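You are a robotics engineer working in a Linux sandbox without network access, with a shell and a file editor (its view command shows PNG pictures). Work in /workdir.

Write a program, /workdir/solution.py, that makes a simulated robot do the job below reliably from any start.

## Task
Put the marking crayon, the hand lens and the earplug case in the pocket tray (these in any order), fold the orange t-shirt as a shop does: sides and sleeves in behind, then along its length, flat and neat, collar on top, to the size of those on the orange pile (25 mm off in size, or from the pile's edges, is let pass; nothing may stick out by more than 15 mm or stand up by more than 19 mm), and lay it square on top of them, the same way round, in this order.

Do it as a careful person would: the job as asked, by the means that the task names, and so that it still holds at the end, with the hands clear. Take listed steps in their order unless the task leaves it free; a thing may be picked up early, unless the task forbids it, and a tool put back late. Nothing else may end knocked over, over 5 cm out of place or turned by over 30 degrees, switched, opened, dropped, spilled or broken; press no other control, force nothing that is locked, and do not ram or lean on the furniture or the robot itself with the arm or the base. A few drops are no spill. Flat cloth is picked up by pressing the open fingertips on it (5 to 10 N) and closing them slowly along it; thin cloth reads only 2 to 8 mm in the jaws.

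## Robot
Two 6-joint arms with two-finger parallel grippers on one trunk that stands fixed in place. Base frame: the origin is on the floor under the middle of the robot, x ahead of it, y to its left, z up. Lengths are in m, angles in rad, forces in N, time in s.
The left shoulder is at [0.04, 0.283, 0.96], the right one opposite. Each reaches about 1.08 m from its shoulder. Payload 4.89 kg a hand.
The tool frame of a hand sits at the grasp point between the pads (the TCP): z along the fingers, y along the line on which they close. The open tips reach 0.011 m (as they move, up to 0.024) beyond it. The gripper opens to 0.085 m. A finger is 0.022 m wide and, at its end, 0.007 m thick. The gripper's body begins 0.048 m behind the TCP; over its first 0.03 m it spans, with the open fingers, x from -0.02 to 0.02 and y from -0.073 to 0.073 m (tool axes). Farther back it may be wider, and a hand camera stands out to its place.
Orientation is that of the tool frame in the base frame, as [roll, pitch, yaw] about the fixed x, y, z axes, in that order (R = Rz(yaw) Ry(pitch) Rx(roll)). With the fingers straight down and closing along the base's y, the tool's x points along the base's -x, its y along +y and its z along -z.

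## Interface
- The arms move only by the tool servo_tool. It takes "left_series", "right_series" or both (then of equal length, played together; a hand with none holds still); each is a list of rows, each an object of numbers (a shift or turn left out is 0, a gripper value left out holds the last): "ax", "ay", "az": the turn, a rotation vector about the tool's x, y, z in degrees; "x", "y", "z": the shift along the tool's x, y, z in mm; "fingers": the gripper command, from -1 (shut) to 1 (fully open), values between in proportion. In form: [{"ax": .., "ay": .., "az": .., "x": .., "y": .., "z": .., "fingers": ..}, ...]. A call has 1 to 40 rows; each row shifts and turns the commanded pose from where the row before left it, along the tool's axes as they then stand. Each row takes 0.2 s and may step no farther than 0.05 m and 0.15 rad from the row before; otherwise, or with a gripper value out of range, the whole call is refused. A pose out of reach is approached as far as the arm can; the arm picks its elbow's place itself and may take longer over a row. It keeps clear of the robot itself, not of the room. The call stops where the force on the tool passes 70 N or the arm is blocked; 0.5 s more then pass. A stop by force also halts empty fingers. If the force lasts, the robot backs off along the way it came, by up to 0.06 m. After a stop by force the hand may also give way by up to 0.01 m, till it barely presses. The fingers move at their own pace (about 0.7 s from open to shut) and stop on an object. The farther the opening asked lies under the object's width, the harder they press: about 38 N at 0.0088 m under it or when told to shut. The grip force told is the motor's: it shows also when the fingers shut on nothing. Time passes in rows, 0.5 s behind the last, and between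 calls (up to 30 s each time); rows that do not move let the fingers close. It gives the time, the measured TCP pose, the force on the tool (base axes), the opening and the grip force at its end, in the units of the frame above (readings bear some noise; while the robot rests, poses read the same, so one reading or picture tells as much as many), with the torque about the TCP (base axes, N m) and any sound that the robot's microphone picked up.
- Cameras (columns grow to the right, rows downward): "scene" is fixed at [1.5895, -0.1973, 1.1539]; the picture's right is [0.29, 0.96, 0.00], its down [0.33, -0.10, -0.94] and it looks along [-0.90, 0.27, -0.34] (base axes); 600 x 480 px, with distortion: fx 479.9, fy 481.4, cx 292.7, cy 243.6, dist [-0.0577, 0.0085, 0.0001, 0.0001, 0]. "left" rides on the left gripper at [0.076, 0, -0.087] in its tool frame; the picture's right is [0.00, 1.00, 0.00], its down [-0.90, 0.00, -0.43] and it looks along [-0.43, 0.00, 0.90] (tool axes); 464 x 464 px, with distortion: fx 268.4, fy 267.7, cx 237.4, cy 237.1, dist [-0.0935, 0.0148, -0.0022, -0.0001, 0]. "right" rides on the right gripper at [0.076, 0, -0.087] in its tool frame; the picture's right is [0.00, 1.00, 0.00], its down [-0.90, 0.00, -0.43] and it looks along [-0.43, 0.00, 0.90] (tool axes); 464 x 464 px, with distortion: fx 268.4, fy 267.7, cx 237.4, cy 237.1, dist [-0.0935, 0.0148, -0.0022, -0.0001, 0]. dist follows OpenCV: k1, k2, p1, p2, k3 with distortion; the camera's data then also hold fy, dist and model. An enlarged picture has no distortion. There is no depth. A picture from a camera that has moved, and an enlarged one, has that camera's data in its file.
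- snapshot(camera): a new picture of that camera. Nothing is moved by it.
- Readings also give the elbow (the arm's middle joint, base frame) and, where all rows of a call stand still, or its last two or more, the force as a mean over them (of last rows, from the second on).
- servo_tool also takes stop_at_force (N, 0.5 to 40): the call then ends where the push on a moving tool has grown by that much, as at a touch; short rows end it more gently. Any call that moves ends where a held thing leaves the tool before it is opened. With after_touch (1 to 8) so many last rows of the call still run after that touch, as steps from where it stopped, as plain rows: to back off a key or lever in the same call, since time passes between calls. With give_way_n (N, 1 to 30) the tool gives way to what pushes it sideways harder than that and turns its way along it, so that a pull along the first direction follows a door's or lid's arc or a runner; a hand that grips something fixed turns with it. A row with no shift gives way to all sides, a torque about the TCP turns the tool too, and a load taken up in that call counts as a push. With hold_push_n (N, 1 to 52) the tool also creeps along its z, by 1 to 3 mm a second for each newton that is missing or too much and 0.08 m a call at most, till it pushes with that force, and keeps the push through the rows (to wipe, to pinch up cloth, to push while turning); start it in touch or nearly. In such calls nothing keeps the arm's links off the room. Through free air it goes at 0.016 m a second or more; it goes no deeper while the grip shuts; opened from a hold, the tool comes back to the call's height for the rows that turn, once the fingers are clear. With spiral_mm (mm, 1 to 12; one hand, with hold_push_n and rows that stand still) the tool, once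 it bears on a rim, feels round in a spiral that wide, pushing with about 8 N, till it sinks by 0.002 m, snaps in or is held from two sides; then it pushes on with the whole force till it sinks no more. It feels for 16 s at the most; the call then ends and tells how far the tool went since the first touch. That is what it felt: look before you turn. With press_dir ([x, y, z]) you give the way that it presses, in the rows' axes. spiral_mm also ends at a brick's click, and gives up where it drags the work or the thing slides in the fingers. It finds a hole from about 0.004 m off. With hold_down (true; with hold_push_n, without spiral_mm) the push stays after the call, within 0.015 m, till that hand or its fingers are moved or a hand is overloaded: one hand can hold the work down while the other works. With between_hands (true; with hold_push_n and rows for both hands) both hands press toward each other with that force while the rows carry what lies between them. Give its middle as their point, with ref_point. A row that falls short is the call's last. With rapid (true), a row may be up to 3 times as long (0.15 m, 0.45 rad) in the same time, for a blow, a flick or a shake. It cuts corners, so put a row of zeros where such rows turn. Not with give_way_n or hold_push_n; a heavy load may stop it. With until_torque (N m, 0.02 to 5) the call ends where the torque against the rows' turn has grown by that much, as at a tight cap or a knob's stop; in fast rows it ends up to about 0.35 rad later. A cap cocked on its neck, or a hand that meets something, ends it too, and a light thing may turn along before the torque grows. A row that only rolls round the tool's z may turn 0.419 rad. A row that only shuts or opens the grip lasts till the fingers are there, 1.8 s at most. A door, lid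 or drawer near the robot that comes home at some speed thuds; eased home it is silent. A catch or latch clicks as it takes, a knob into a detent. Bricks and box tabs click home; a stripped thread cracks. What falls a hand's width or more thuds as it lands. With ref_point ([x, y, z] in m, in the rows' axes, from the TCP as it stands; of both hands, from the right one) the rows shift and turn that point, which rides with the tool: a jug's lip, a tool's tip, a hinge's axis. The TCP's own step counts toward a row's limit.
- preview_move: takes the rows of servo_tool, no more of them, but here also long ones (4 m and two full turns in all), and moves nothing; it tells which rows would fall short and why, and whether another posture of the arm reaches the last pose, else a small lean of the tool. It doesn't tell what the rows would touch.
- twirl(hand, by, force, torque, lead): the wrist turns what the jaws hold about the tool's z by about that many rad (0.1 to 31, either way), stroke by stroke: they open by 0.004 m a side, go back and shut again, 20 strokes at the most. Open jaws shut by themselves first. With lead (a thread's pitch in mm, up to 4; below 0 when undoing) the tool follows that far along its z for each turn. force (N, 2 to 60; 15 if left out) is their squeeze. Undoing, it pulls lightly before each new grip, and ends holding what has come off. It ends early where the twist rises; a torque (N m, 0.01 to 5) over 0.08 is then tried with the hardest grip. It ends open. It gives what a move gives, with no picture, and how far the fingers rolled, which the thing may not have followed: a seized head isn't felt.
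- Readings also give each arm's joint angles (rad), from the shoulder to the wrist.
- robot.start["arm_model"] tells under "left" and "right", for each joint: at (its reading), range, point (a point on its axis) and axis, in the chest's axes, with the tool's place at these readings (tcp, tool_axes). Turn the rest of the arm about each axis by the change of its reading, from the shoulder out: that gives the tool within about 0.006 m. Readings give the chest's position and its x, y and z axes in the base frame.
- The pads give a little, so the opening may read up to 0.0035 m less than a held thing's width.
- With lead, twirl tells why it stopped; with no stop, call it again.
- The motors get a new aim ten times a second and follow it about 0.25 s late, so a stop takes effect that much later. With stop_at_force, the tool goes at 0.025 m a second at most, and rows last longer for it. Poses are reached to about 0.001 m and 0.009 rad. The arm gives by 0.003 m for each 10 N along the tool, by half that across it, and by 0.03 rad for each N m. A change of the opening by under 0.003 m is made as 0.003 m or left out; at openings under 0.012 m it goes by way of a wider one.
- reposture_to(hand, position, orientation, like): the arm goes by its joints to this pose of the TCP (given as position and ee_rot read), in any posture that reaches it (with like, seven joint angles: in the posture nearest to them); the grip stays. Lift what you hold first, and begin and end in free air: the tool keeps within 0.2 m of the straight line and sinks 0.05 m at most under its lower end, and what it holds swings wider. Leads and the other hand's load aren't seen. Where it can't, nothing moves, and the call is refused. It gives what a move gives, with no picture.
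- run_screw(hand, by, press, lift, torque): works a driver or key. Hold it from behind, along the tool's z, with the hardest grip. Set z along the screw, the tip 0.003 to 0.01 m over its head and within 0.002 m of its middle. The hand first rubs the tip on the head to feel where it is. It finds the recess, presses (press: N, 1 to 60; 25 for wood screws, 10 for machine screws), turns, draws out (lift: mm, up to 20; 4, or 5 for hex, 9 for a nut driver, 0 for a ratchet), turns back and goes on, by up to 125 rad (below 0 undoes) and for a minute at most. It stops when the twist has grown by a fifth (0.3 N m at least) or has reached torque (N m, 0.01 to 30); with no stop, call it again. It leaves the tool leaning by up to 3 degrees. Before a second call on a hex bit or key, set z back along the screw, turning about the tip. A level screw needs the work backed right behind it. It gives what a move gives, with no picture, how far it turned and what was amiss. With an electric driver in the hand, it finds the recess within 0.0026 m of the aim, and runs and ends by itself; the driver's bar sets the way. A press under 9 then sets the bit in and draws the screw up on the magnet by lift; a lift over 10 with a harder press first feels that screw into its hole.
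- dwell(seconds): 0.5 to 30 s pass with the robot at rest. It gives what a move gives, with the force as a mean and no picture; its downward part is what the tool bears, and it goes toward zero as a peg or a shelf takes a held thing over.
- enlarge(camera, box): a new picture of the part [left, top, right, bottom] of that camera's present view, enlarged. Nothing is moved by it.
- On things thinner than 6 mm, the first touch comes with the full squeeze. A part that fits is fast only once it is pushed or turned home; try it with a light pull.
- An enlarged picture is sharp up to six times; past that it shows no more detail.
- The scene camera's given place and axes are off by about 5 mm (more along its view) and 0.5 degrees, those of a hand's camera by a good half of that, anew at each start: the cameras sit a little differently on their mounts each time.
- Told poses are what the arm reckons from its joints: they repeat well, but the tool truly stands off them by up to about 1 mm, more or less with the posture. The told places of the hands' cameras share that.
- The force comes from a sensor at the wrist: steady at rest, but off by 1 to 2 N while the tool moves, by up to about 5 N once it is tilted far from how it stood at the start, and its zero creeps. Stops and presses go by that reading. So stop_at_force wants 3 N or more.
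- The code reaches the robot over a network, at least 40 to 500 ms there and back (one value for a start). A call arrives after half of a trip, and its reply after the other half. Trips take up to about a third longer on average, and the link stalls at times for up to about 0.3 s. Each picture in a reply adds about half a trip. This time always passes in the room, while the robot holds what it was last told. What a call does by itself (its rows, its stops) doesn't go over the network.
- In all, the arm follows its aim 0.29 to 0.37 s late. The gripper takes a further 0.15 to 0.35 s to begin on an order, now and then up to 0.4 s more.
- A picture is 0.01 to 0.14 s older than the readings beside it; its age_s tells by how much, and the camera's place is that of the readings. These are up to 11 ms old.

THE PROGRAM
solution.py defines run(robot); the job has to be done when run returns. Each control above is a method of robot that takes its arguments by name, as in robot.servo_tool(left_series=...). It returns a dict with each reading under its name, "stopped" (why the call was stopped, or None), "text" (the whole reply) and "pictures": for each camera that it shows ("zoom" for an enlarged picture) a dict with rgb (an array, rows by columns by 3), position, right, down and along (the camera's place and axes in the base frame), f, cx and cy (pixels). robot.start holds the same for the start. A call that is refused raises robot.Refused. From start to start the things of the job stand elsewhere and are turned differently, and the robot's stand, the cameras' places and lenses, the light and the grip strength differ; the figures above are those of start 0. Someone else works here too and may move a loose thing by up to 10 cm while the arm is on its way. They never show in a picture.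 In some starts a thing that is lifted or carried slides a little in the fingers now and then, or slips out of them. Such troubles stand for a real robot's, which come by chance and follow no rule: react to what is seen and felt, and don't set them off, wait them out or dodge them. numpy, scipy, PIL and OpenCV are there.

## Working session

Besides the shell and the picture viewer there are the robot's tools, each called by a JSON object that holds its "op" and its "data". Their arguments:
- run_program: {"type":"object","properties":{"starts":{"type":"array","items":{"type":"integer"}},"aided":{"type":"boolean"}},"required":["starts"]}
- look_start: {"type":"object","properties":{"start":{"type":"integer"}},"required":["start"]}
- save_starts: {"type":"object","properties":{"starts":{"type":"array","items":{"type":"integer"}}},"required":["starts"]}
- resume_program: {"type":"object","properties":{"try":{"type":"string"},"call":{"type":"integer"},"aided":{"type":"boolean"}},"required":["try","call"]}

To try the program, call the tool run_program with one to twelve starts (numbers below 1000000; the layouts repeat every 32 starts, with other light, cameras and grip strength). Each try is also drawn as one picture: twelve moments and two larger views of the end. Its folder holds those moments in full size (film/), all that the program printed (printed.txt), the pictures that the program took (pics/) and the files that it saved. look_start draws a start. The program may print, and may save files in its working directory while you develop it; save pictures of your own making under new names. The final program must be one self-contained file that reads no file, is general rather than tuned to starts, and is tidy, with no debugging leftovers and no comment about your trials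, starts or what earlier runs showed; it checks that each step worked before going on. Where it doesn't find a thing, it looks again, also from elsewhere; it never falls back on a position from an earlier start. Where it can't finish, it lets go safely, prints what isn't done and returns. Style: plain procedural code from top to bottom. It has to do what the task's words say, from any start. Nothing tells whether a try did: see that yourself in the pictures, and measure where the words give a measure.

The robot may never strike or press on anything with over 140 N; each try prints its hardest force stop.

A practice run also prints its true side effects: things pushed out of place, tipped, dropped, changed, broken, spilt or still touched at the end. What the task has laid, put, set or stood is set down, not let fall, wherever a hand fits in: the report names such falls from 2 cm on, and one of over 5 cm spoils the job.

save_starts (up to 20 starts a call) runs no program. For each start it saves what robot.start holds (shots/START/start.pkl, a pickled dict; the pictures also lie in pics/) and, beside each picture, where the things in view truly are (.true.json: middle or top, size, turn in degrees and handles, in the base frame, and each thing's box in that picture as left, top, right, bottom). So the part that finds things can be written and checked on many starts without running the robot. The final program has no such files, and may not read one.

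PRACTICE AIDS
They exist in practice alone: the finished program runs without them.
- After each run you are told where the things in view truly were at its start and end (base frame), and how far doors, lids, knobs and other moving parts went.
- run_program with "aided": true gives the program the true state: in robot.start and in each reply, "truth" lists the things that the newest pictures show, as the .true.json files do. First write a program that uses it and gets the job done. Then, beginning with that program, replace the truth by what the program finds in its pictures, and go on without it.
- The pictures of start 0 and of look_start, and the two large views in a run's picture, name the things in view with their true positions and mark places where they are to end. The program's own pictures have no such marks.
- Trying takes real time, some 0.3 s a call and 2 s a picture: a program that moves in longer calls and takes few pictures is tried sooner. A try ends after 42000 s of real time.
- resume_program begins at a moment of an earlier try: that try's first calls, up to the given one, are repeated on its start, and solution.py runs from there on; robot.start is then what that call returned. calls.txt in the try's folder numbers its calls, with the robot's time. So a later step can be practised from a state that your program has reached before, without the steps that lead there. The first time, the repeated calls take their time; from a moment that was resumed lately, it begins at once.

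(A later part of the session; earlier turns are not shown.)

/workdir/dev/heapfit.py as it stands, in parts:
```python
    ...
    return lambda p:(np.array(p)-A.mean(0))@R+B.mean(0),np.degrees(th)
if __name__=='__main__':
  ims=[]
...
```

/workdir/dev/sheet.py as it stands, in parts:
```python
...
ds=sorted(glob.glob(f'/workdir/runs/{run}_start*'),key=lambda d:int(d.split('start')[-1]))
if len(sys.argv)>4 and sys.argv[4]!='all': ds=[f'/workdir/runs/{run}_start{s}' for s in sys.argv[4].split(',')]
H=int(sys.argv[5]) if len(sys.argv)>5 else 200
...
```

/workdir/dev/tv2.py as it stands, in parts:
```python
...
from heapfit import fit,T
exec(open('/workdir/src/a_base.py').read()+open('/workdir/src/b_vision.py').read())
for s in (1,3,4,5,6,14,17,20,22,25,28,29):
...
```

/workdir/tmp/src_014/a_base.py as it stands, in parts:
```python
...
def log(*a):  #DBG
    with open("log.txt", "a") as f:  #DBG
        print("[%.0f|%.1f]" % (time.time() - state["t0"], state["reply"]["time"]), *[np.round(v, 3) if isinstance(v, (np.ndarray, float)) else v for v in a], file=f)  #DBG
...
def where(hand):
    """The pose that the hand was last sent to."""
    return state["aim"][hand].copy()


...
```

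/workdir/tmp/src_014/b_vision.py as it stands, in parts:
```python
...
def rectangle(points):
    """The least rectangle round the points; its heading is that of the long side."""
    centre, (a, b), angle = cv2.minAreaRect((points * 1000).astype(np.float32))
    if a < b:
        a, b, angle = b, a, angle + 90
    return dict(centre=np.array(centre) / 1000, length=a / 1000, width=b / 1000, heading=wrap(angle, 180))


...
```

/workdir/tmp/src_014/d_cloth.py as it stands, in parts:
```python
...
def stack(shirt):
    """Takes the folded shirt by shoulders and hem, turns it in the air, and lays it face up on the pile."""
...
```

View /workdir/tmp/s1.png

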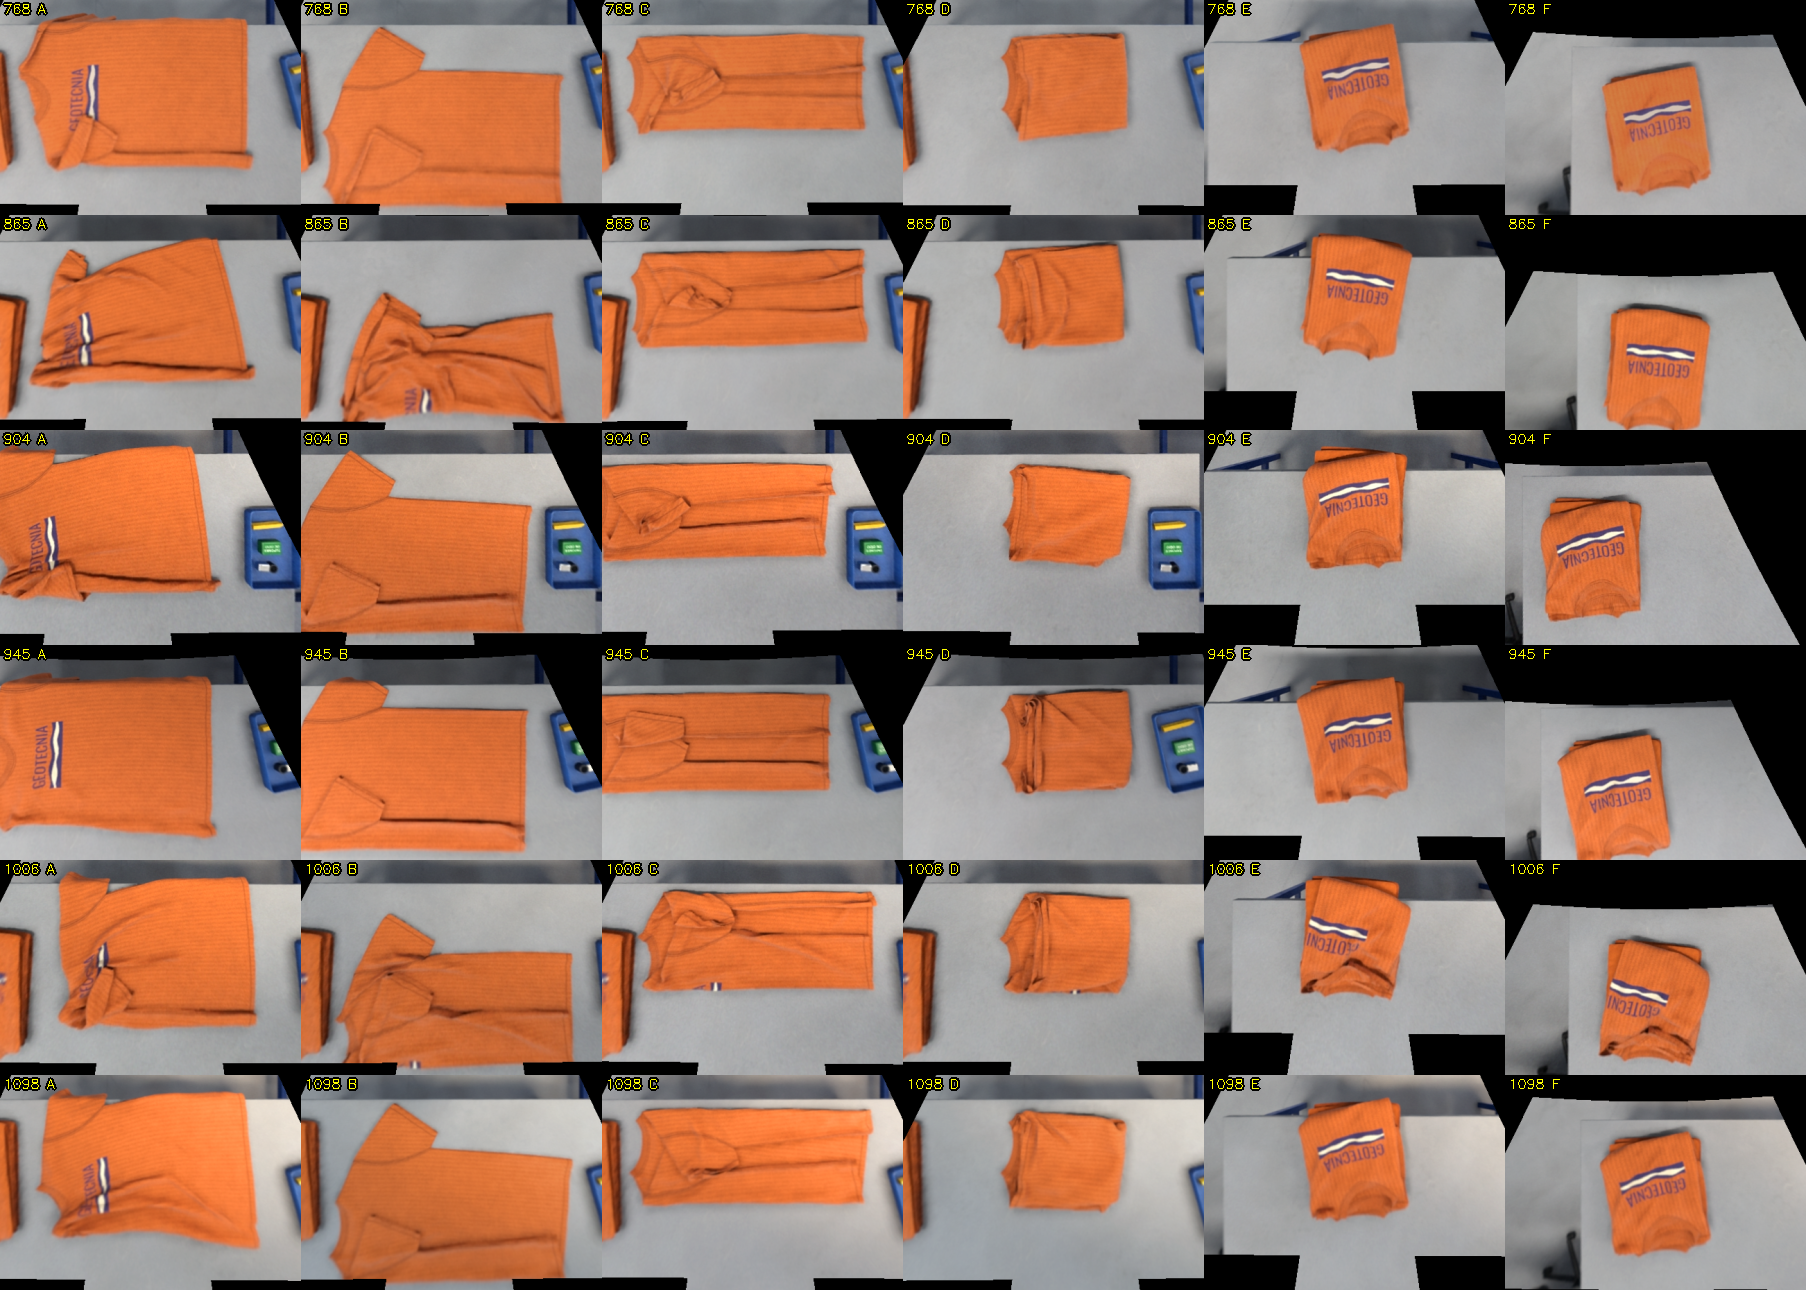

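View /workdir/tmp/s2.png

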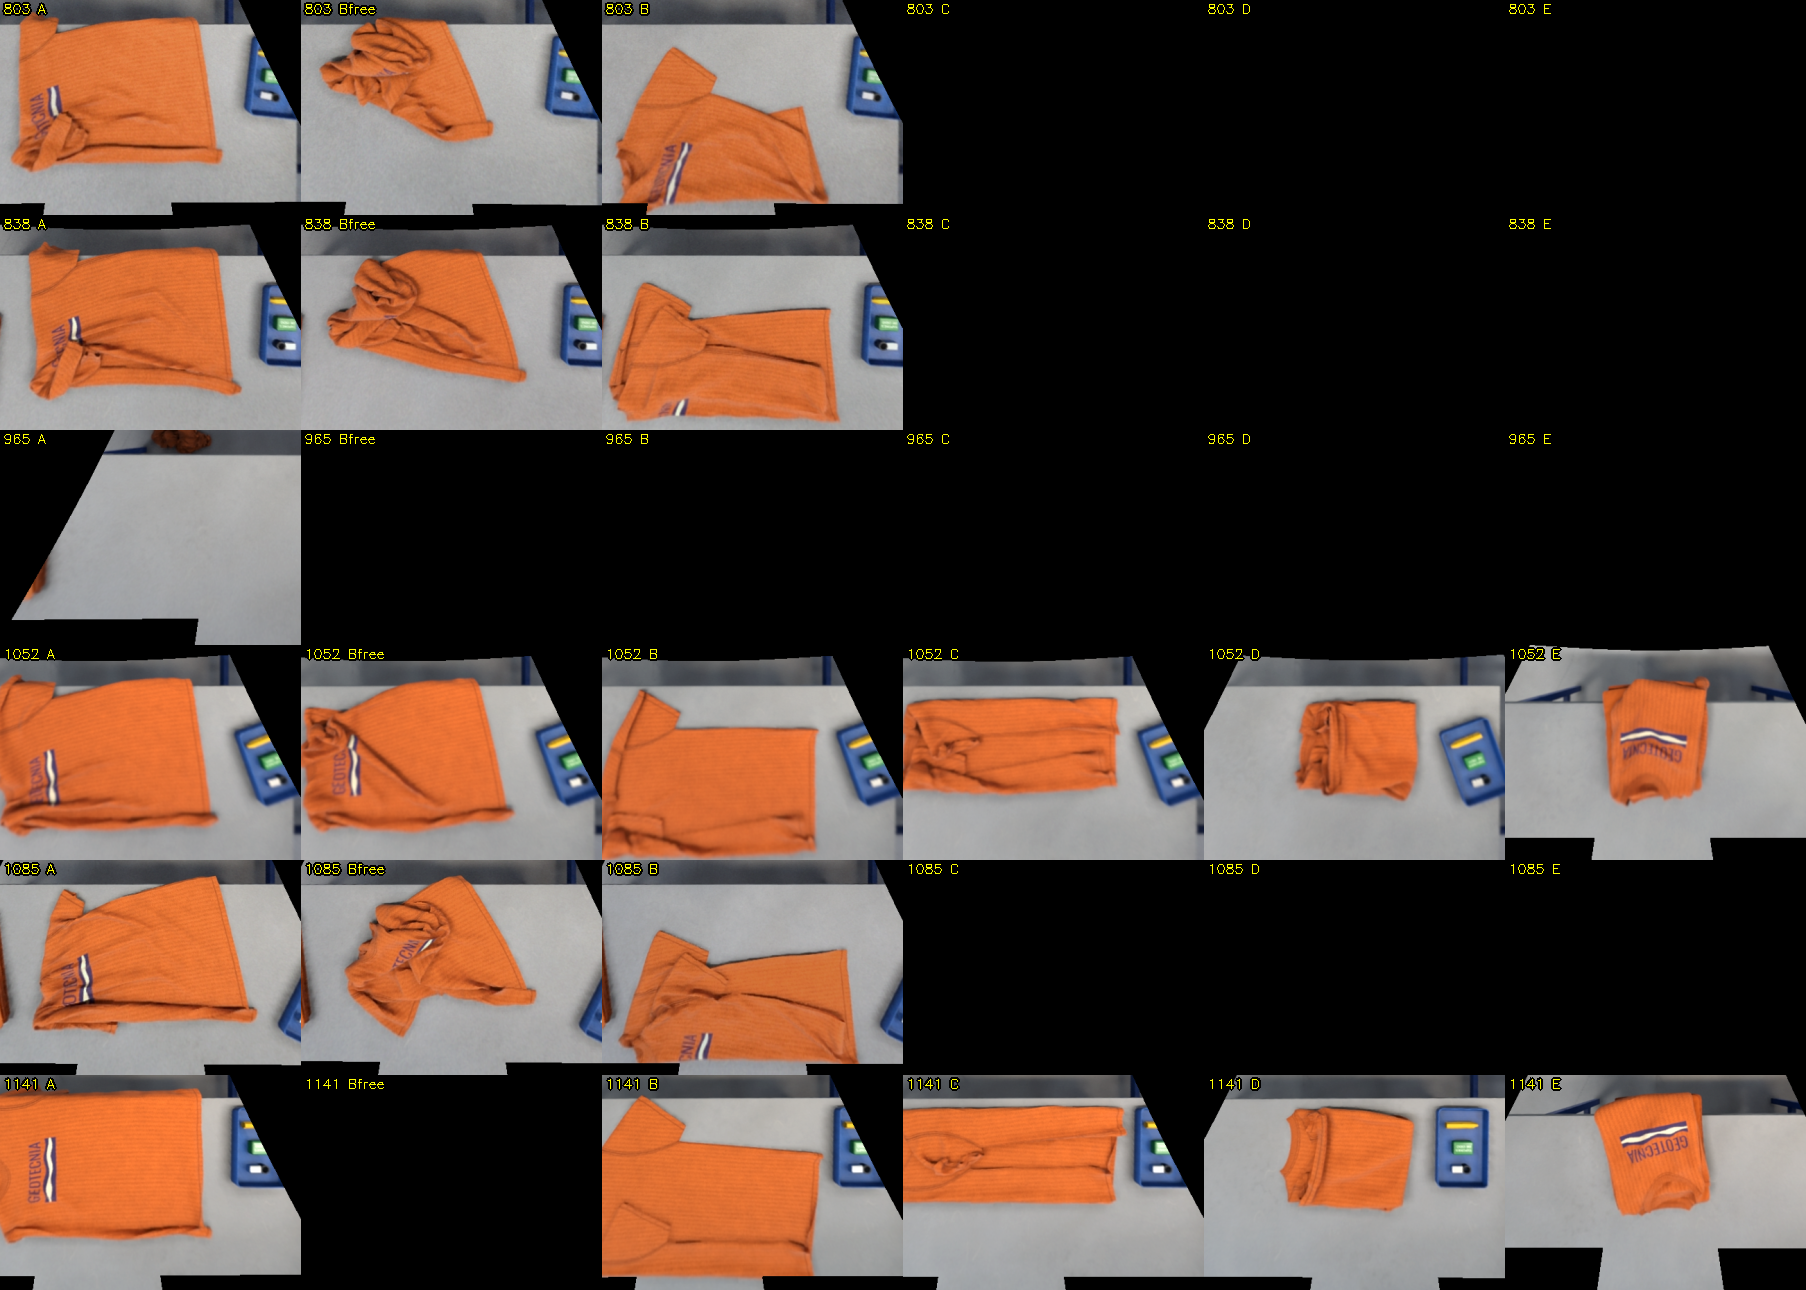

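```bash
cd /workdir; grep -A200 "STEP 0" runs/014_start945/log.txt | sed -E 's/np.float64//g; s/array//g; s/ +/ /g' | cut -c1-290; echo; grep -A14 "STEP 0" runs/014_start965/log.txt | sed -E 's/np.float64//g; s/array//g; s/ +/ /g' | cut -c1-290
```

```text
[463|217.2] STEP 0 area 0.1
[463|217.2] pinch {'left': [0.881, 0.154, 0.766, -82.243, 0.0, 0.0], 'right': [0.84, -0.267, 0.778, 7.757, 0.0, 0.0]}
[496|225.6] down l [0.881 0.154 0.768] F[-0.9, -0.7, 7.2] g30.0/1 | r [ 0.84 -0.268 0.778] F[0.1, -0.2, 3.2] g39.6/0
[627|228.4] shut l [0.882 0.154 0.769] F[0.0, -0.1, 6.1] g3.6/23 | r [ 0.84 -0.268 0.778] F[0.0, 0.3, 2.0] g3.9/22
[732|229.9] held l [0.881 0.154 0.786] F[-0.4, 0.1, 0.5] g3.6/23 | r [ 0.84 -0.268 0.797] F[0.4, -0.1, -0.6] g3.9/22
[935|235.4] taut 0.53 0.15
[991|237.5] taut 0.563 0.55
[1024|238.7] taut 0.586 2.35
[1035|238.7] Ahang l [0.498 0.17 1.224] F[-0.2, -2.4, -0.1] g3.6/23 | r [ 0.498 -0.415 1.223] F[-0.4, 2.3, -1.0] g3.9/23 [[0.497, 0.189, 1.199], [0.489, 0.137, 0.773], [0.471, -0.377, 0.661], [0.505, -0.347, 1.061]] [0.558, -0.44, 1.015] 1.211
[1206|244.7] laid [ 1.006 0.19 0.772 -90.137 13.892 -1.653] [ 1.012 -0.395 0.776 -0.514 8.069 -1.188]
[1346|251.9] A l [0.5 0.599 1.079] F[-0.2, -0.2, 0.0] g85.2/0 | r [ 0.697 -0.121 1.218] F[0.1, -0.5, -0.4] g85.2/0 [[1.052, 0.176, 0.755], [0.618, 0.165, 0.715], [0.595, -0.363, 0.605], [0.88, -0.342, 0.741]] [0.844, -0.467, 0.742] 0.776
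[1346|251.9] face up? 0.279 90.976 [0.075 0.075 0.071]
[1346|251.9] STEP 1 area 0.279
[1346|251.9] first 90.976 -0.678 tuck 0.008
[1346|251.9] pinch {'left': [0.676, 0.156, 0.768, -89.024, 0.0, 0.0], 'right': [0.686, -0.436, 0.768, 90.976, 0.0, 0.0]}
[1440|262.8] down l [0.676 0.155 0.763] F[-1.4, 0.2, 10.8] g50.7/1 | r [ 0.686 -0.436 0.763] F[-1.7, -0.1, 10.0] g50.4/2
[1560|266.1] shut l [0.677 0.155 0.766] F[-1.7, -1.9, 16.6] g3.6/23 | r [ 0.688 -0.436 0.766] F[0.7, 0.0, 15.0] g3.9/23
[1613|267.5] held l [0.676 0.156 0.778] F[-0.2, -0.6, -0.1] g3.6/23 | r [ 0.686 -0.436 0.778] F[-0.2, -0.1, -1.2] g3.9/22
[1737|271.6] taut 0.608 0.35
[1769|272.9] taut 0.62 0.95
[1802|274.1] taut 0.632 1.6
[1816|274.1] Bhang l [0.508 0.211 1.243] F[0.1, -1.8, 0.1] g3.6/23 | r [ 0.508 -0.42 1.243] F[0.0, 1.4, -1.2] g3.9/22 [[0.51, 0.225, 0.843], [0.49, 0.215, 1.161], [0.476, -0.326, 1.047], [0.512, -0.312, 0.722]] [0.497, -0.442, 1.07] 1.237
[1995|280.8] laid [ 1.064 0.194 0.773 -89.996 31.578 -2.953] [ 1.066 -0.435 0.773 90.089 23.677 -3.265]
[2157|288.5] B l [0.499 0.598 1.081] F[-0.1, -0.4, 0.1] g85.2/0 | r [ 0.697 -0.124 1.22 ] F[-0.5, -0.4, -0.5] g85.2/0 [[0.71, 0.211, 0.742], [1.034, 0.196, 0.759], [0.906, -0.343, 0.746], [0.608, -0.331, 0.702]] [0.937, -0.458, 0.742] 0.764
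[2157|288.5] one side? True [0.405 0.407 0.407 0.408] 3080
[2157|288.5] STEP 2 area 0.287
[2157|288.5] second -0.674 1.101 [ 0.604 -0.316] [ 0.64 -0.184] [0.098 0.148]
[2157|288.5] pinch {'left': [0.713, 0.198, 0.77, -90.674, 0.0, 0.0], 'right': [0.656, -0.36, 0.77, 89.326, 0.0, 0.0]}
[2224|297.5] down l [0.715 0.197 0.765] F[0.1, -0.1, 8.8] g36.9/1 | r [ 0.657 -0.36 0.765] F[-1.7, 0.1, 12.2] g36.9/2
[2436|303.4] shut l [0.715 0.197 0.766] F[2.1, 0.2, 11.8] g2.7/23 | r [ 0.658 -0.36 0.766] F[1.0, 0.0, 12.7] g3.3/7
[2483|304.9] held l [0.713 0.197 0.78 ] F[-0.4, -0.4, 0.2] g2.7/23 | r [ 0.656 -0.36 0.78 ] F[-0.4, 0.0, -0.7] g2.7/6
[2558|307.3] again l [0.713 0.197 0.78 ] F[-0.3, -0.1, 0.1] g2.7/23 | r [ 0.656 -0.36 0.784] F[0.0, 0.2, -0.9] g2.4/23
[2753|313.8] Claid l [0.742 0.198 0.781] F[-0.4, -0.4, 0.6] g2.7/23 | r [ 0.793 -0.359 0.781] F[-0.1, -0.4, -0.1] g2.4/23 [[0.74, 0.208, 0.768], [0.857, 0.204, 0.759], [0.742, -0.336, 0.745], [0.735, -0.367, 0.751]] [0.776, -0.45, 0.742] 0.781
[2872|321.8] C l [0.501 0.6 1.08 ] F[-0.1, -0.4, 0.6] g85.2/0 | r [ 0.699 -0.123 1.221] F[-0.2, -0.4, -0.6] g85.2/0 [[0.758, 0.205, 0.762], [0.857, 0.204, 0.759], [0.742, -0.336, 0.745], [0.728, -0.363, 0.753]] [0.776, -0.45, 0.742] 0.77
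[2872|321.8] strip {'centre': [0.789, -0.126], 'heading': 90.239, 'length': 0.7, 'width': 0.28, 'stray': 0.006} [[-6, -6, -6, -4, -4, -3, -3, -3, -1, -1, 1, 1, 1, 1, 1, 1, 1, 0, 0, 0, 0, 0, 0, 0, 0, 0, 0, 0, 0, 1, 1, 1], [-4, -4, -4, -4, -2, -2, 0, -2, 0, 0, 0, -1, 1, 1, 1, 1, 1, 1, 1, 1, 
[2872|321.8] STEP 3 area 0.189
[2872|321.8] strip {'centre': [0.789, -0.126], 'heading': 90.239, 'length': 0.7, 'width': 0.28, 'stray': 0.006} [[-6, -6, -6, -4, -4, -3, -3, -3, -1, -1, 1, 1, 1, 1, 1, 1, 1, 0, 0, 0, 0, 0, 0, 0, 0, 0, 0, 0, 0, 1, 1, 1], [-4, -4, -4, -4, -2, -2, 0, -2, 0, 0, 0, -1, 1, 1, 1, 1, 1, 1, 1, 1, 
[2872|321.8] pinch {'left': [0.901, 0.206, 0.767, 0.239, 0.0, 0.0], 'right': [0.664, 0.208, 0.77, 0.239, 30.0, 0.125]}
[2981|332.3] down l [0.902 0.205 0.763] F[-1.6, -1.1, 8.6] g56.7/2 | r [0.67 0.209 0.764] F[-2.7, -1.0, 6.9] g56.4/2
[3101|334.7] shut l [0.902 0.204 0.768] F[-1.2, -0.9, 16.4] g5.7/18 | r [0.67 0.208 0.769] F[-0.1, -2.5, 14.0] g5.1/22
[3172|336.1] held l [0.901 0.206 0.777] F[-0.3, -0.2, -0.3] g5.1/16 | r [0.67 0.208 0.779] F[-0.4, -0.1, -1.4] g3.9/23
[3392|340.0] Dlift l [0.898 0.225 1.185] F[-0.5, 0.8, -0.7] g5.1/16 | r [0.665 0.211 1.183] F[-1.4, -1.2, -2.5] g3.6/23 [[0.763, 0.216, 1.173], [0.863, 0.224, 1.18], [0.741, -0.009, 0.745], [0.726, -0.036, 0.753]] [0.774, -0.125, 0.742] 1.189
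[3671|344.4] collar -0.339 -0.357 [0.787 0.207]
[3898|347.6] Dlaid l [ 0.898 -0.052 0.792] F[0.1, 0.5, 0.8] g5.1/16 | r [ 0.662 -0.052 0.793] F[0.1, 0.5, -1.1] g3.6/23 [[0.742, -0.089, 0.765], [0.871, -0.056, 0.784], [0.742, -0.014, 0.745], [0.728, -0.041, 0.749]] [0.775, -0.128, 0.742] 0.795
[4178|357.1] D l [0.501 0.6 1.078] F[-0.3, 0.0, 0.4] g85.2/0 | r [0.698 0.06 1.221] F[-0.8, -0.3, -0.4] g85.2/0 [[0.738, -0.083, 0.766], [0.868, -0.089, 0.766], [0.742, -0.014, 0.745], [0.728, -0.041, 0.749]] [0.775, -0.128, 0.742] 0.792
[4178|357.1] strip {'centre': [0.788, 0.037], 'heading': 92.461, 'length': 0.376, 'width': 0.283, 'stray': 0.004} [[3, -4, -2, 2, 1, 1, 0, 1, 0, 0, 0, -1, -1, -2, 0, 3], [1, -1, -2, -3, -2, -1, 0, 1, 2, 3, 3, 2, 1, 0, -1, -2]]
[4178|357.1] STEP 4 area 0.099
[4178|357.1] strip {'centre': [0.788, 0.037], 'heading': 92.461, 'length': 0.376, 'width': 0.283, 'stray': 0.004} [[3, -4, -2, 2, 1, 1, 0, 1, 0, 0, 0, -1, -1, -2, 0, 3], [1, -1, -2, -3, -2, -1, 0, 1, 2, 3, 3, 2, 1, 0, -1, -2]]
[4192|361.8] pile {'centre': ([ 0.90989697, -0.67619885]), 'length': 0.3667158508300781, 'width': 0.2837340087890625, 'heading': 4.205356597900391}
[4256|375.7] drawn l [0.5 0.6 1.08] F[-0.3, -0.3, 0.4] g85.2/0 | r [ 0.727 -0.344 0.786] F[2.2, -5.5, 9.3] g86.1/0
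[4269|377.9] pile {'centre': ([ 0.73133838, -0.35113562]), 'length': 0.36456488037109375, 'width': 0.2832132568359375, 'heading': 2.12109637260437}
[4281|380.9] P l [0.5 0.6 1.08] F[-0.3, -0.2, 0.2] g85.2/0 | r [0.696 0.038 1.222] F[-0.6, -0.4, -0.5] g85.2/0 [[0.738, -0.083, 0.766], [0.868, -0.089, 0.766], [0.742, -0.014, 0.745], [0.728, -0.041, 0.749]] [0.775, -0.128, 0.742] 0.792
[4281|380.9] strip {'centre': [0.786, 0.037], 'heading': 92.671, 'length': 0.372, 'width': 0.28, 'stray': 0.003} [[2, -3, -2, 3, 2, 1, 0, 0, 0, 0, 0, -1, -2, -2, 1, 2], [1, 0, -2, -3, -2, -1, -1, 0, 1, 2, 2, 2, 2, 1, -1, -3]]
[4281|380.9] pinch {'left': [0.673, -0.105, 0.767, 2.671, 29.734, 6.393], 'right': [0.905, -0.076, 0.763, 2.671, -0.233, 4.995]}
[4449|389.9] down l [ 0.678 -0.104 0.759] F[-1.5, -0.2, 6.7] g85.5/2 | r [ 0.905 -0.076 0.755] F[-0.8, -1.8, 10.2] g86.1/1
[4874|395.2] shut l [ 0.675 -0.106 0.771] F[0.7, -1.5, 11.3] g9.6/23 | r [ 0.906 -0.076 0.772] F[-0.2, 1.0, 10.2] g11.7/22
[4978|396.6] held l [ 0.674 -0.105 0.784] F[1.1, -0.2, 0.4] g8.4/22 | r [ 0.905 -0.077 0.785] F[-1.0, -0.2, -0.4] g9.9/19
[4978|396.6] hang 0.271 0.372
[5184|399.9] Elift l [6.620e-01 1.000e-03 1.137e+00] F[1.6, 0.6, -1.5] g8.1/21 | r [0.893 0.019 1.137] F[-2.5, -0.7, -2.0] g9.9/18 [[0.733, 0.023, 1.131], [0.861, 0.007, 1.135], [0.761, 0.005, 1.03], [0.725, 0.013, 1.068]] [0.766, -0.01, 1.107] 1.157
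[5447|405.7] Ehang l [ 0.51 -0.232 1.138] F[-0.6, 1.7, -1.5] g7.2/18 | r [ 0.536 -0.473 1.134] F[0.0, 0.6, -1.1] g9.9/19 [[0.525, -0.308, 1.135], [0.526, -0.44, 1.144], [0.526, -0.335, 1.029], [0.532, -0.294, 1.065]] [0.505, -0.337, 1.109] 1.154
[5805|412.1] Elaid l [ 0.804 -0.221 0.831] F[-1.4, 1.0, -0.5] g7.2/18 | r [ 0.83 -0.463 0.827] F[-1.9, 0.4, 0.3] g9.9/19 [[0.836, -0.293, 0.824], [0.818, -0.431, 0.836], [0.749, -0.331, 0.793], [0.779, -0.288, 0.788]] [0.797, -0.328, 0.81] 0.847
[6058|420.6] E l [0.502 0.602 1.076] F[-0.2, -0.3, 0.1] g85.2/0 | r [ 0.603 -0.352 1.222] F[-0.5, -0.1, -0.7] g84.9/0 [[0.847, -0.295, 0.807], [0.884, -0.422, 0.795], [0.748, -0.331, 0.793], [0.779, -0.288, 0.789]] [0.868, -0.319, 0.788] 0.825
[6058|420.6] stack 0.0 1003 {'centre': ([ 0.73133838, -0.35113562]), 'length': 0.36456488037109375, 'width': 0.2832132568359375, 'heading': 2.12109637260437}
[6058|420.6] FAIL the shirt does not lie square and face up on the pile l [0.502 0.602 1.076] F[-0.2, -0.3, 0.1] g85.2/0 | r [ 0.603 -0.352 1.222] F[-0.5, -0.1, -0.7] g84.9/0
[6061|420.6] X l [0.502 0.602 1.076] F[-0.2, -0.3, 0.1] g85.2/0 | r [ 0.603 -0.352 1.222] F[-0.5, -0.1, -0.7] g84.9/0 [[0.847, -0.295, 0.807], [0.884, -0.422, 0.795], [0.748, -0.331, 0.793], [0.779, -0.288, 0.789]] [0.868, -0.319, 0.788] 0.825
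[6186|440.8] pat l [0.5 0.601 1.08 ] F[-0.3, -0.4, 0.0] g85.2/0 | r [ 0.579 -0.272 0.809] F[0.0, -0.1, 2.2] g60.0/1
[6323|446.0] pat l [0.5 0.6 1.08] F[-0.2, 0.1, 0.4] g85.2/0 | r [ 0.586 -0.442 0.807] F[0.1, 0.2, 4.0] g60.3/1
[6456|451.7] pat l [0.5 0.6 1.08] F[-0.2, -0.2, 0.6] g85.2/0 | r [ 0.844 -0.433 0.806] F[-1.6, -0.6, 7.1] g60.9/2
[6620|458.7] pat l [0.5 0.601 1.08 ] F[-0.2, -0.5, 0.7] g85.2/0 | r [ 0.838 -0.261 0.807] F[-1.2, 0.0, 5.0] g60.3/1
[6679|463.8] S2 l [0.5 0.6 1.08] F[0.1, -0.5, 0.6] g85.2/0 | r [ 0.702 -0.281 1.079] F[-0.5, -0.7, -0.8] g60.0/0 [[0.848, -0.294, 0.793], [0.884, -0.423, 0.793], [0.748, -0.331, 0.793], [0.779, -0.287, 0.789]] [0.871, -0.319, 0.781] 0.821
[6686|466.5] pile {'centre': ([ 0.72377246, -0.36797778]), 'length': 0.35501455688476563, 'width': 0.31441970825195314, 'heading': 3.4064435958862305}
[6686|466.5] push [ 0.165 -0.32 ] [([ 0.6756472 , -0.1761092 , 0.75482969, -86.26860261,
 0.52063315, -7.98304084]), ([ 0.77888858, -0.53008505, 0.75482969, -86.26860261,
 0.52063315, -7.98304084])]
[6895|480.6] pushed l [0.5 0.6 1.08] F[-0.1, -0.1, 0.4] g85.2/0 | r [ 0.78 -0.531 0.754] F[-0.2, 1.5, -0.4] g84.9/0
[6910|484.5] pile {'centre': ([ 0.81936896, -0.70094727]), 'length': 0.3555692443847656, 'width': 0.313283447265625, 'heading': 6.536633491516113}
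[6910|484.5] push [0.091 0.019] [([ 0.79657169, -0.89744123, 0.75482969, 93.73139739, -0.52063315,
 7.98304084]), ([ 0.79738725, -0.83872304, 0.75482969, 93.73139739, -0.52063315,
 7.98304084])]
[6955|493.2] pushed l [0.5 0.6 1.08] F[0.0, -0.4, 0.5] g85.2/0 | r [ 0.798 -0.84 0.754] F[-1.6, -2.0, -0.1] g85.2/0
[7014|497.1] pile {'centre': ([ 0.81996869, -0.69739508]), 'length': 0.3556203308105469, 'width': 0.30697097778320315, 'heading': 5.885987281799316}
[7014|497.1] push [0.09 0.015] [([ 0.79717142, -0.89388905, 0.75482969, 93.73139739, -0.52063315,
 7.98304084]), ([ 0.79734058, -0.83872609, 0.75482969, 93.73139739, -0.52063315,
 7.98304084])]
[7060|507.6] pushed l [0.5 0.6 1.08] F[-0.1, 0.2, 0.9] g85.2/0 | r [ 0.797 -0.839 0.755] F[-1.2, -1.6, -0.5] g84.9/0
[7118|512.3] pile {'centre': ([ 0.81984741, -0.69709747]), 'length': 0.3555235290527344, 'width': 0.3068128356933594, 'heading': 5.974323749542236}
[7118|512.3] push [0.09 0.015] [([ 0.58643587, -0.74235572, 0.75482969, 3.73139739, 7.98304084,
 0.52063315]), ([ 0.71534277, -0.7191873 , 0.75482969, 3.73139739, 7.98304084,
 0.52063315])]
[7179|522.9] pushed l [0.5 0.6 1.08] F[0.0, 0.0, 0.6] g85.2/0 | r [ 0.715 -0.719 0.753] F[-2.6, -0.3, 0.5] g85.2/0
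[7196|526.7] pile {'centre': ([ 0.89583344, -0.68569482]), 'length': 0.35518502807617186, 'width': 0.3063184814453125, 'heading': 5.806726932525635}
[7204|529.0] tray {'centre': ([0.80285681, 0.36818036]), 'length': 0.22630250549316405, 'width': 0.14338328552246093, 'heading': 11.888657569885254}
[7232|539.7] tray drawn l [0.836 0.216 0.778] F[0.0, -0.1, 0.6] g0.0/19 | r [ 0.5 -0.6 1.078] F[-0.1, 0.0, -0.2] g84.9/0
[7247|544.4] tray {'centre': ([0.82388928, 0.26800531]), 'length': 0.22603111267089843, 'width': 0.14287818908691408, 'heading': 13.190610885620117}
[7258|547.8] F l [0.501 0.6 1.081] F[-0.1, 0.0, 0.9] g85.2/0 | r [ 0.764 -0.685 1.222] F[-0.3, -0.2, -1.0] g84.9/0 [[1.017, -0.609, 0.793], [1.058, -0.736, 0.793], [0.919, -0.65, 0.793], [0.948, -0.605, 0.789]] [1.041, -0.634, 0.781] 0.821

[230|135.5] STEP 0 area 0.098
[230|135.5] pinch {'left': [0.838, 0.549, 0.766, -89.306, 0.0, 0.0], 'right': [0.728, 0.145, 0.782, 90.694, 0.0, 0.0]}
[247|142.4] down l [0.838 0.55 0.768] F[-0.5, -0.6, 6.2] g30.1/1 | r [0.728 0.146 0.782] F[-0.1, -0.1, 0.4] g40.3/0
[411|148.2] shut l [0.838 0.55 0.769] F[-1.0, 0.3, 6.0] g4.5/12 | r [0.727 0.145 0.782] F[-0.6, -0.2, 1.6] g7.0/31
[456|149.3] held l [0.838 0.55 0.785] F[-0.2, 0.9, -0.4] g3.8/12 | r [0.728 0.145 0.802] F[0.1, -0.3, 0.0] g7.0/32
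[624|153.6] taut 0.53 7.25
[629|153.6] Ahang l [0.452 0.326 1.222] F[0.9, -7.4, -1.2] g3.8/11 | r [ 0.452 -0.198 1.224] F[0.1, 7.1, -1.0] g6.7/30 [[0.446, 0.343, 1.196], [0.373, 0.248, 0.803], [0.366, -0.221, 0.702], [0.441, -0.037, 1.226]] [0.503, -0.221, 1.025] 1.228
[800|157.1] STOP stopped in row 14 (left hand): the held thing left the tool; the commanded pose is now the measured one l [0.462 0.325 0.941] F[0.1, 0.2, 0.1] g0.0/32 | r [ 0.461 -0.214 0.889] F[-0.1, -0.1, -0.6] g6.4/30
[800|157.1] TROUBLE the cloth slipped or the hands were stopped l [0.462 0.325 0.941] F[0.1, 0.2, 0.1] g0.0/32 | r [ 0.461 -0.214 0.889] F[-0.1, -0.1, -0.6] g6.4/30
[806|157.1] T29 l [0.462 0.325 0.941] F[0.1, 0.2, 0.1] g0.0/32 | r [ 0.461 -0.214 0.889] F[-0.1, -0.1, -0.6] g6.4/30 [[0.408, -0.249, 0.406], [0.443, -0.351, 0.248], [0.422, -0.375, 0.383], [0.445, -0.145, 0.756]] [0.519, -0.249, 0.694] 0.882
[1339|173.0] A l [0.5 0.6 1.081] F[0.2, -0.2, -0.2] g85.1/0 | r [0.652 0.065 1.22 ] F[-0.3, -0.2, 1.1] g84.8/0 [[0.537, -0.043, 0.002], [0.598, -0.222, 0.001], [0.556, -0.319, 0.001], [0.393, -0.235, 0.028]] [0.513, -0.395, 0.009] 0.086
[1346|175.6] A l [0.5 0.6 1.08] F[-0.4, 0.3, -0.1] g85.1/0 | r [ 0.711 -0.083 1.22 ] F[0.3, -0.4, 0.7] g84.8/0 [[0.537, -0.043, 0.002], [0.598, -0.222, 0.001], [0.556, -0.319, 0.001], [0.393, -0.235, 0.028]] [0.513, -0.395, 0.009] 0.086
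[1353|179.1] A l [0.712 0.217 1.218] F[-0.2, 0.1, -0.9] g85.1/0 | r [ 0.499 -0.599 1.08 ] F[-0.2, -0.5, 0.1] g84.8/0 [[0.537, -0.043, 0.002], [0.598, -0.222, 0.001], [0.556, -0.319, 0.001], [0.393, -0.235, 0.028]] [0.513, -0.395, 0.009] 0.086
[1360|182.2] A l [0.502 0.598 1.081] F[0.0, 0.7, 0.0] g85.1/0 | r [ 0.613 -0.184 1.219] F[-0.1, -0.3, 0.4] g84.8/0 [[0.537, -0.043, 0.002], [0.598, -0.222, 0.001], [0.556, -0.319, 0.001], [0.393, -0.235, 0.028]] [0.513, -0.395, 0.009] 0.086
[1368|185.5] A l [0.612 0.319 1.219] F[0.1, 0.7, -0.1] g85.1/0 | r [ 0.499 -0.601 1.08 ] F[0.1, -0.2, 0.2] g84.8/0 [[0.537, -0.043, 0.002], [0.598, -0.222, 0.001], [0.556, -0.319, 0.001], [0.393, -0.235, 0.028]] [0.513, -0.395, 0.009] 0.086
```

```bash
cd /workdir; for s in 768 865 904 945 1006 1052 1098 1141; do echo "== $s $(head -1 runs/014_start$s/log.txt | cut -d"'" -f11-)"; grep -E "\] (A|B|C|D|E|S2|F) l" runs/014_start$s/log.txt | awk '{printf "%s=%s ", $2, $NF}'; echo; grep -E "strip \{" runs/014_start$s/log.txt | sed -E 's/.*heading.: ([0-9.]+), .length.: ([0-9.]+), .width.: ([0-9.]+), .stray.: ([0-9.]+).*/(\1 \2 \3 \4)/' | uniq | tr '\n' ' '; echo; grep -E "\] pinch" runs/014_start$s/log.txt | tail -1 | cut -c1-150; done; cat dev/view.py | head -30
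cat > dev/stack.py <<'E'
"""python3 dev/stack.py RUN out.png starts tag : ortho + stereo height map of the stack, pile outline drawn"""
import sys,glob,pickle,re,cv2,numpy as np
G={}; exec(open('/workdir/src/a_base.py').read()+open('/workdir/src/b_vision.py').read(),G)
def warp(pic,X,Y,z):
    u,v,r,d=G['project'](pic,np.stack([X,Y,np.full_like(X,z)],-1))
    ok=(u>1)&(u<462)&(v>1)&(v<462)&((d<0.125)|((np.abs(r)<0.24)&(d<0.5)))
    return cv2.remap(pic['rgb'],np.float32(u),np.float32(v),cv2.INTER_CUBIC),ok
def height(p,q,X,Y,zs):
    C=[]
    for z in zs:
        (a,oa),(b,ob)=warp(p,X,Y,z),warp(q,X,Y,z)
        a,b=[np.log(i.astype(np.float32).sum(2)+10) for i in (a,b)]
        a,b=[cv2.GaussianBlur(i,(0,0),.8)-cv2.GaussianBlur(i,(0,0),4) for i in (a,b)]
        f=lambda i:cv2.GaussianBlur(i,(0,0),5)
        c=f(a*b)/np.sqrt(f(a*a)*f(b*b)+1e-10)
        C.append(cv2.GaussianBlur(c,(0,0),3)*(oa&ob))
    C=np.array(C); return np.array(zs)[C.argmax(0)],C.max(0)
if __name__=='__main__':
    run,out,starts,tag=sys.argv[1:5]; cells=[]
    for s in starts.split(','):
        d=f'/workdir/runs/{run}_start{s}'; L=open(d+'/log.txt').read()
        l=[l for l in L.splitlines() if '] stack ' in l][0]
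        m=re.search(r"\[\s*([-\d.]+)\s*,\s*([-\d.]+)\s*\]\), 'length': ([\d.]+), 'width': ([\d.]+), 'heading': ([-\d.]+)",l)
        cx,cy,ln,w,h=map(float,m.groups()); res=.001
        A,B=np.meshgrid(np.arange(-.225,.225,res),np.arange(-.185,.185,res),indexing='ij')
        P=np.array([cx,cy])+G['turned'](np.stack([A,B],-1),h); X,Y=P[...,0],P[...,1]
        fs=sorted(glob.glob(f'{d}/p*_{tag}_right.pkl'))
        if len(fs)<2: continue
        p,q=[pickle.load(open(f,'rb'))[0] for f in fs[:2]]
        Z,C=height(p,q,X,Y,np.arange(.77,.845,.002))
        (a,_),(b,_)=warp(p,X,Y,.795),warp(q,X,Y,.795); im=np.where((B<0)[...,None],a,b)[...,::-1].copy()
        hm=cv2.applyColorMap(np.uint8(np.clip((Z-.779)/.05,0,1)*255),cv2.COLORMAP_JET); hm[C<.35]=0
        for i in (im,hm):
            cv2.rectangle(i,(int(185-w*500),int(225-ln*500)),(int(185+w*500),int(225+ln*500)),(255,255,255),1)
        ins=(np.abs(A)<.15)&(np.abs(B)<.12)&(C>.4)
        cv2.putText(im,f'{s} {tag}',(3,14),0,.5,(0,0,0),2); cv2.putText(hm,'med %.0f p90 %.0f'%tuple((np.percentile(Z[ins],[50,90])-.779)*1000),(3,14),0,.5,(255,255,255),1)
        cells.append(np.vstack([im,hm]))
    cv2.imwrite(out,np.hstack(cells))
E
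python3 dev/stack.py 014 tmp/a.png 768,865,904,945,1141 S1
```

```text
== 768 : 0, 'tilt': 0.0, 'sweep': 0.0, 'share': 0.15, 'cap': 4500, 'longer': -0.008, 'egap': 0.07, 'ewipe': 0.05, 'eh': 0.016}
A=0.777 B=0.769 C=0.773 D=0.788 E=0.824 S2=0.817 F=0.817 
(90.0 0.682 0.27 0.012) (93.348 0.364 0.291 0.008) (93.073 0.361 0.286 0.009) 
[3510|289.2] pinch {'left': [0.634, -0.099, 0.77, 3.073, 29.689, 6.601], 'right': [0.874, -0.078, 0.767, 3.073, -0.268, 4.993]}
== 865 : 0, 'tilt': 0.0, 'sweep': 0.0, 'share': 0.45, 'cap': 4500, 'longer': 0.0, 'egap': 0.085, 'ewipe': 0.1, 'eh': 0.016}
A=0.799 B=0.777 C=0.773 D=0.787 E=0.824 S2=0.822 F=0.822 
(91.199 0.667 0.269 0.004) (93.066 0.368 0.286 0.014) (93.114 0.365 0.282 0.014) 
[7001|436.4] pinch {'left': [0.628, -0.109, 0.767, 3.114, 29.684, 6.623], 'right': [0.864, -0.1, 0.763, 3.114, -0.272, 4.993]}
== 904 : 0, 'tilt': 0.0, 'sweep': 0.0, 'share': 0.15, 'cap': 4500, 'longer': -0.008, 'egap': 0.07, 'ewipe': 0.05, 'eh': 0.025}
A=0.793 B=0.765 C=0.776 D=0.787 E=0.832 S2=0.83 F=0.83 
(90.666 0.689 0.269 0.009) (84.807 0.354 0.274 0.03) (85.001 0.35 0.271 0.031) 
[4175|361.2] pinch {'left': [0.625, -0.092, 0.77, -4.999, 30.322, 2.367], 'right': [0.852, -0.095, 0.767, -4.999, 0.436, 4.981]}
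== 945 : -90, 'tilt': 0.0, 'sweep': 0.0, 'share': 0.45, 'cap': 4500, 'longer': 0.0, 'egap': 0.085, 'ewipe': 0.05, 'eh': 0.025}
A=0.776 B=0.764 C=0.77 D=0.792 E=0.825 S2=0.821 F=0.821 
(90.239 0.7 0.28 0.006) (92.461 0.376 0.283 0.004) (92.671 0.372 0.28 0.003) 
[4281|380.9] pinch {'left': [0.673, -0.105, 0.767, 2.671, 29.734, 6.393], 'right': [0.905, -0.076, 0.763, 2.671, -0.233, 4.995]}
== 1006 : 0, 'tilt': 0.028, 'sweep': 0.06, 'share': 0.45, 'cap': 4500, 'longer': 0.0, 'egap': 0.085, 'ewipe': 0.1, 'eh': 0.025}
A=0.79 B=0.774 C=0.789 D=0.791 E=0.828 S2=0.827 F=0.827 
(90.279 0.676 0.278 0.027) (88.365 0.372 0.282 0.021) (88.41 0.368 0.28 0.017) 
[5165|313.5] pinch {'left': [0.627, -0.058, 0.767, -1.59, 30.127, 4.166], 'right': [0.859, -0.098, 0.763, -1.59, 0.139, 4.998]}
== 1052 : 0, 'tilt': 0.028, 'sweep': 0.06, 'share': 0.15, 'cap': 4500, 'longer': -0.008, 'egap': 0.07, 'ewipe': 0.05, 'eh': 0.016}
A=0.794 B=0.794 C=0.793 D=0.799 E=0.844 S2=0.834 
(90.73 0.638 0.267 0.013) (88.093 0.349 0.269 0.012) (88.093 0.345 0.266 0.012) 
[5459|436.8] pinch {'left': [0.685, -0.11, 0.77, -1.907, 30.15, 3.999], 'right': [0.906, -0.133, 0.767, -1.907, 0.166, 4.997]}
== 1098 : 0, 'tilt': 0.028, 'sweep': 0.06, 'share': 0.15, 'cap': 4500, 'longer': -0.008, 'egap': 0.07, 'ewipe': 0.1, 'eh': 0.016}
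A=0.798 B=0.77 C=0.776 D=0.792 E=0.825 S2=0.821 F=0.821 
(89.834 0.68 0.271 0.008) (86.832 0.351 0.276 0.024) (86.577 0.347 0.272 0.007) 
[4915|322.0] pinch {'left': [0.631, -0.093, 0.77, -3.423, 30.245, 3.2], 'right': [0.86, -0.095, 0.767, -3.423, 0.299, 4.991]}
== 1141 : -90, 'tilt': 0.028, 'sweep': 0.06, 'share': 0.45, 'cap': 4500, 'longer': 0.0, 'egap': 0.085, 'ewipe': 0.1, 'eh': 0.016}
A=0.781 B=0.77 C=0.78 D=0.789 E=0.828 S2=0.824 F=0.824 
(90.163 0.686 0.274 0.006) (86.187 0.372 0.282 0.011) (86.282 0.37 0.279 0.011) 
[4058|334.2] pinch {'left': [0.621, -0.148, 0.767, -3.718, 30.261, 3.044], 'right': [0.853, -0.153, 0.763, -3.718, 0.324, 4.989]}
import sys; sys.path.insert(0,'/workdir/dev')
from lib0 import *
def grid(im,x0,y0,res,step=0.1):
    im=im[:,:,::-1].copy()
    for x in np.arange(np.ceil(x0/step)*step,x0+im.shape[0]*res,step):
        r=int(round((x-x0)/res)); cv2.line(im,(0,r),(8,r),(0,255,0),1); cv2.putText(im,'%.2f'%x,(10,r+4),0,0.4,(0,255,0),1)
        for y in np.arange(np.ceil(y0/step)*step,y0+im.shape[1]*res,step):
            cv2.drawMarker(im,(int(round((y-y0)/res)),r),(0,255,0),cv2.MARKER_CROSS,5,1)
    for y in np.arange(np.ceil(y0/step)*step,y0+im.shape[1]*res,step):
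        c=int(round((y-y0)/res)); cv2.putText(im,'%.2f'%y,(c-15,12),0,0.4,(0,255,0),1)
    return im
def mark(im,truth,x0,y0,res):
    for t in truth or []:
        if t['name']=='orange t-shirt':
            for k,p in enumerate(t['own_corners']+[t['neck']]):
                c=(int((p[1]-y0)/res),int((p[0]-x0)/res)); cv2.circle(im,c,4,(255,255,0),1); cv2.putText(im,'0123N'[k],(c[0]+5,c[1]),0,0.5,(255,255,0),1)
def top(f,z=0.745,box=(0.5,1.3,-0.8,0.7),res=0.0015):
    pic,truth=pickle.load(open(f,'rb'))
    im=grid(ortho(pic,z,*box,res),box[0],box[2],res); mark(im,truth,box[0],box[2],res)
    return im
```

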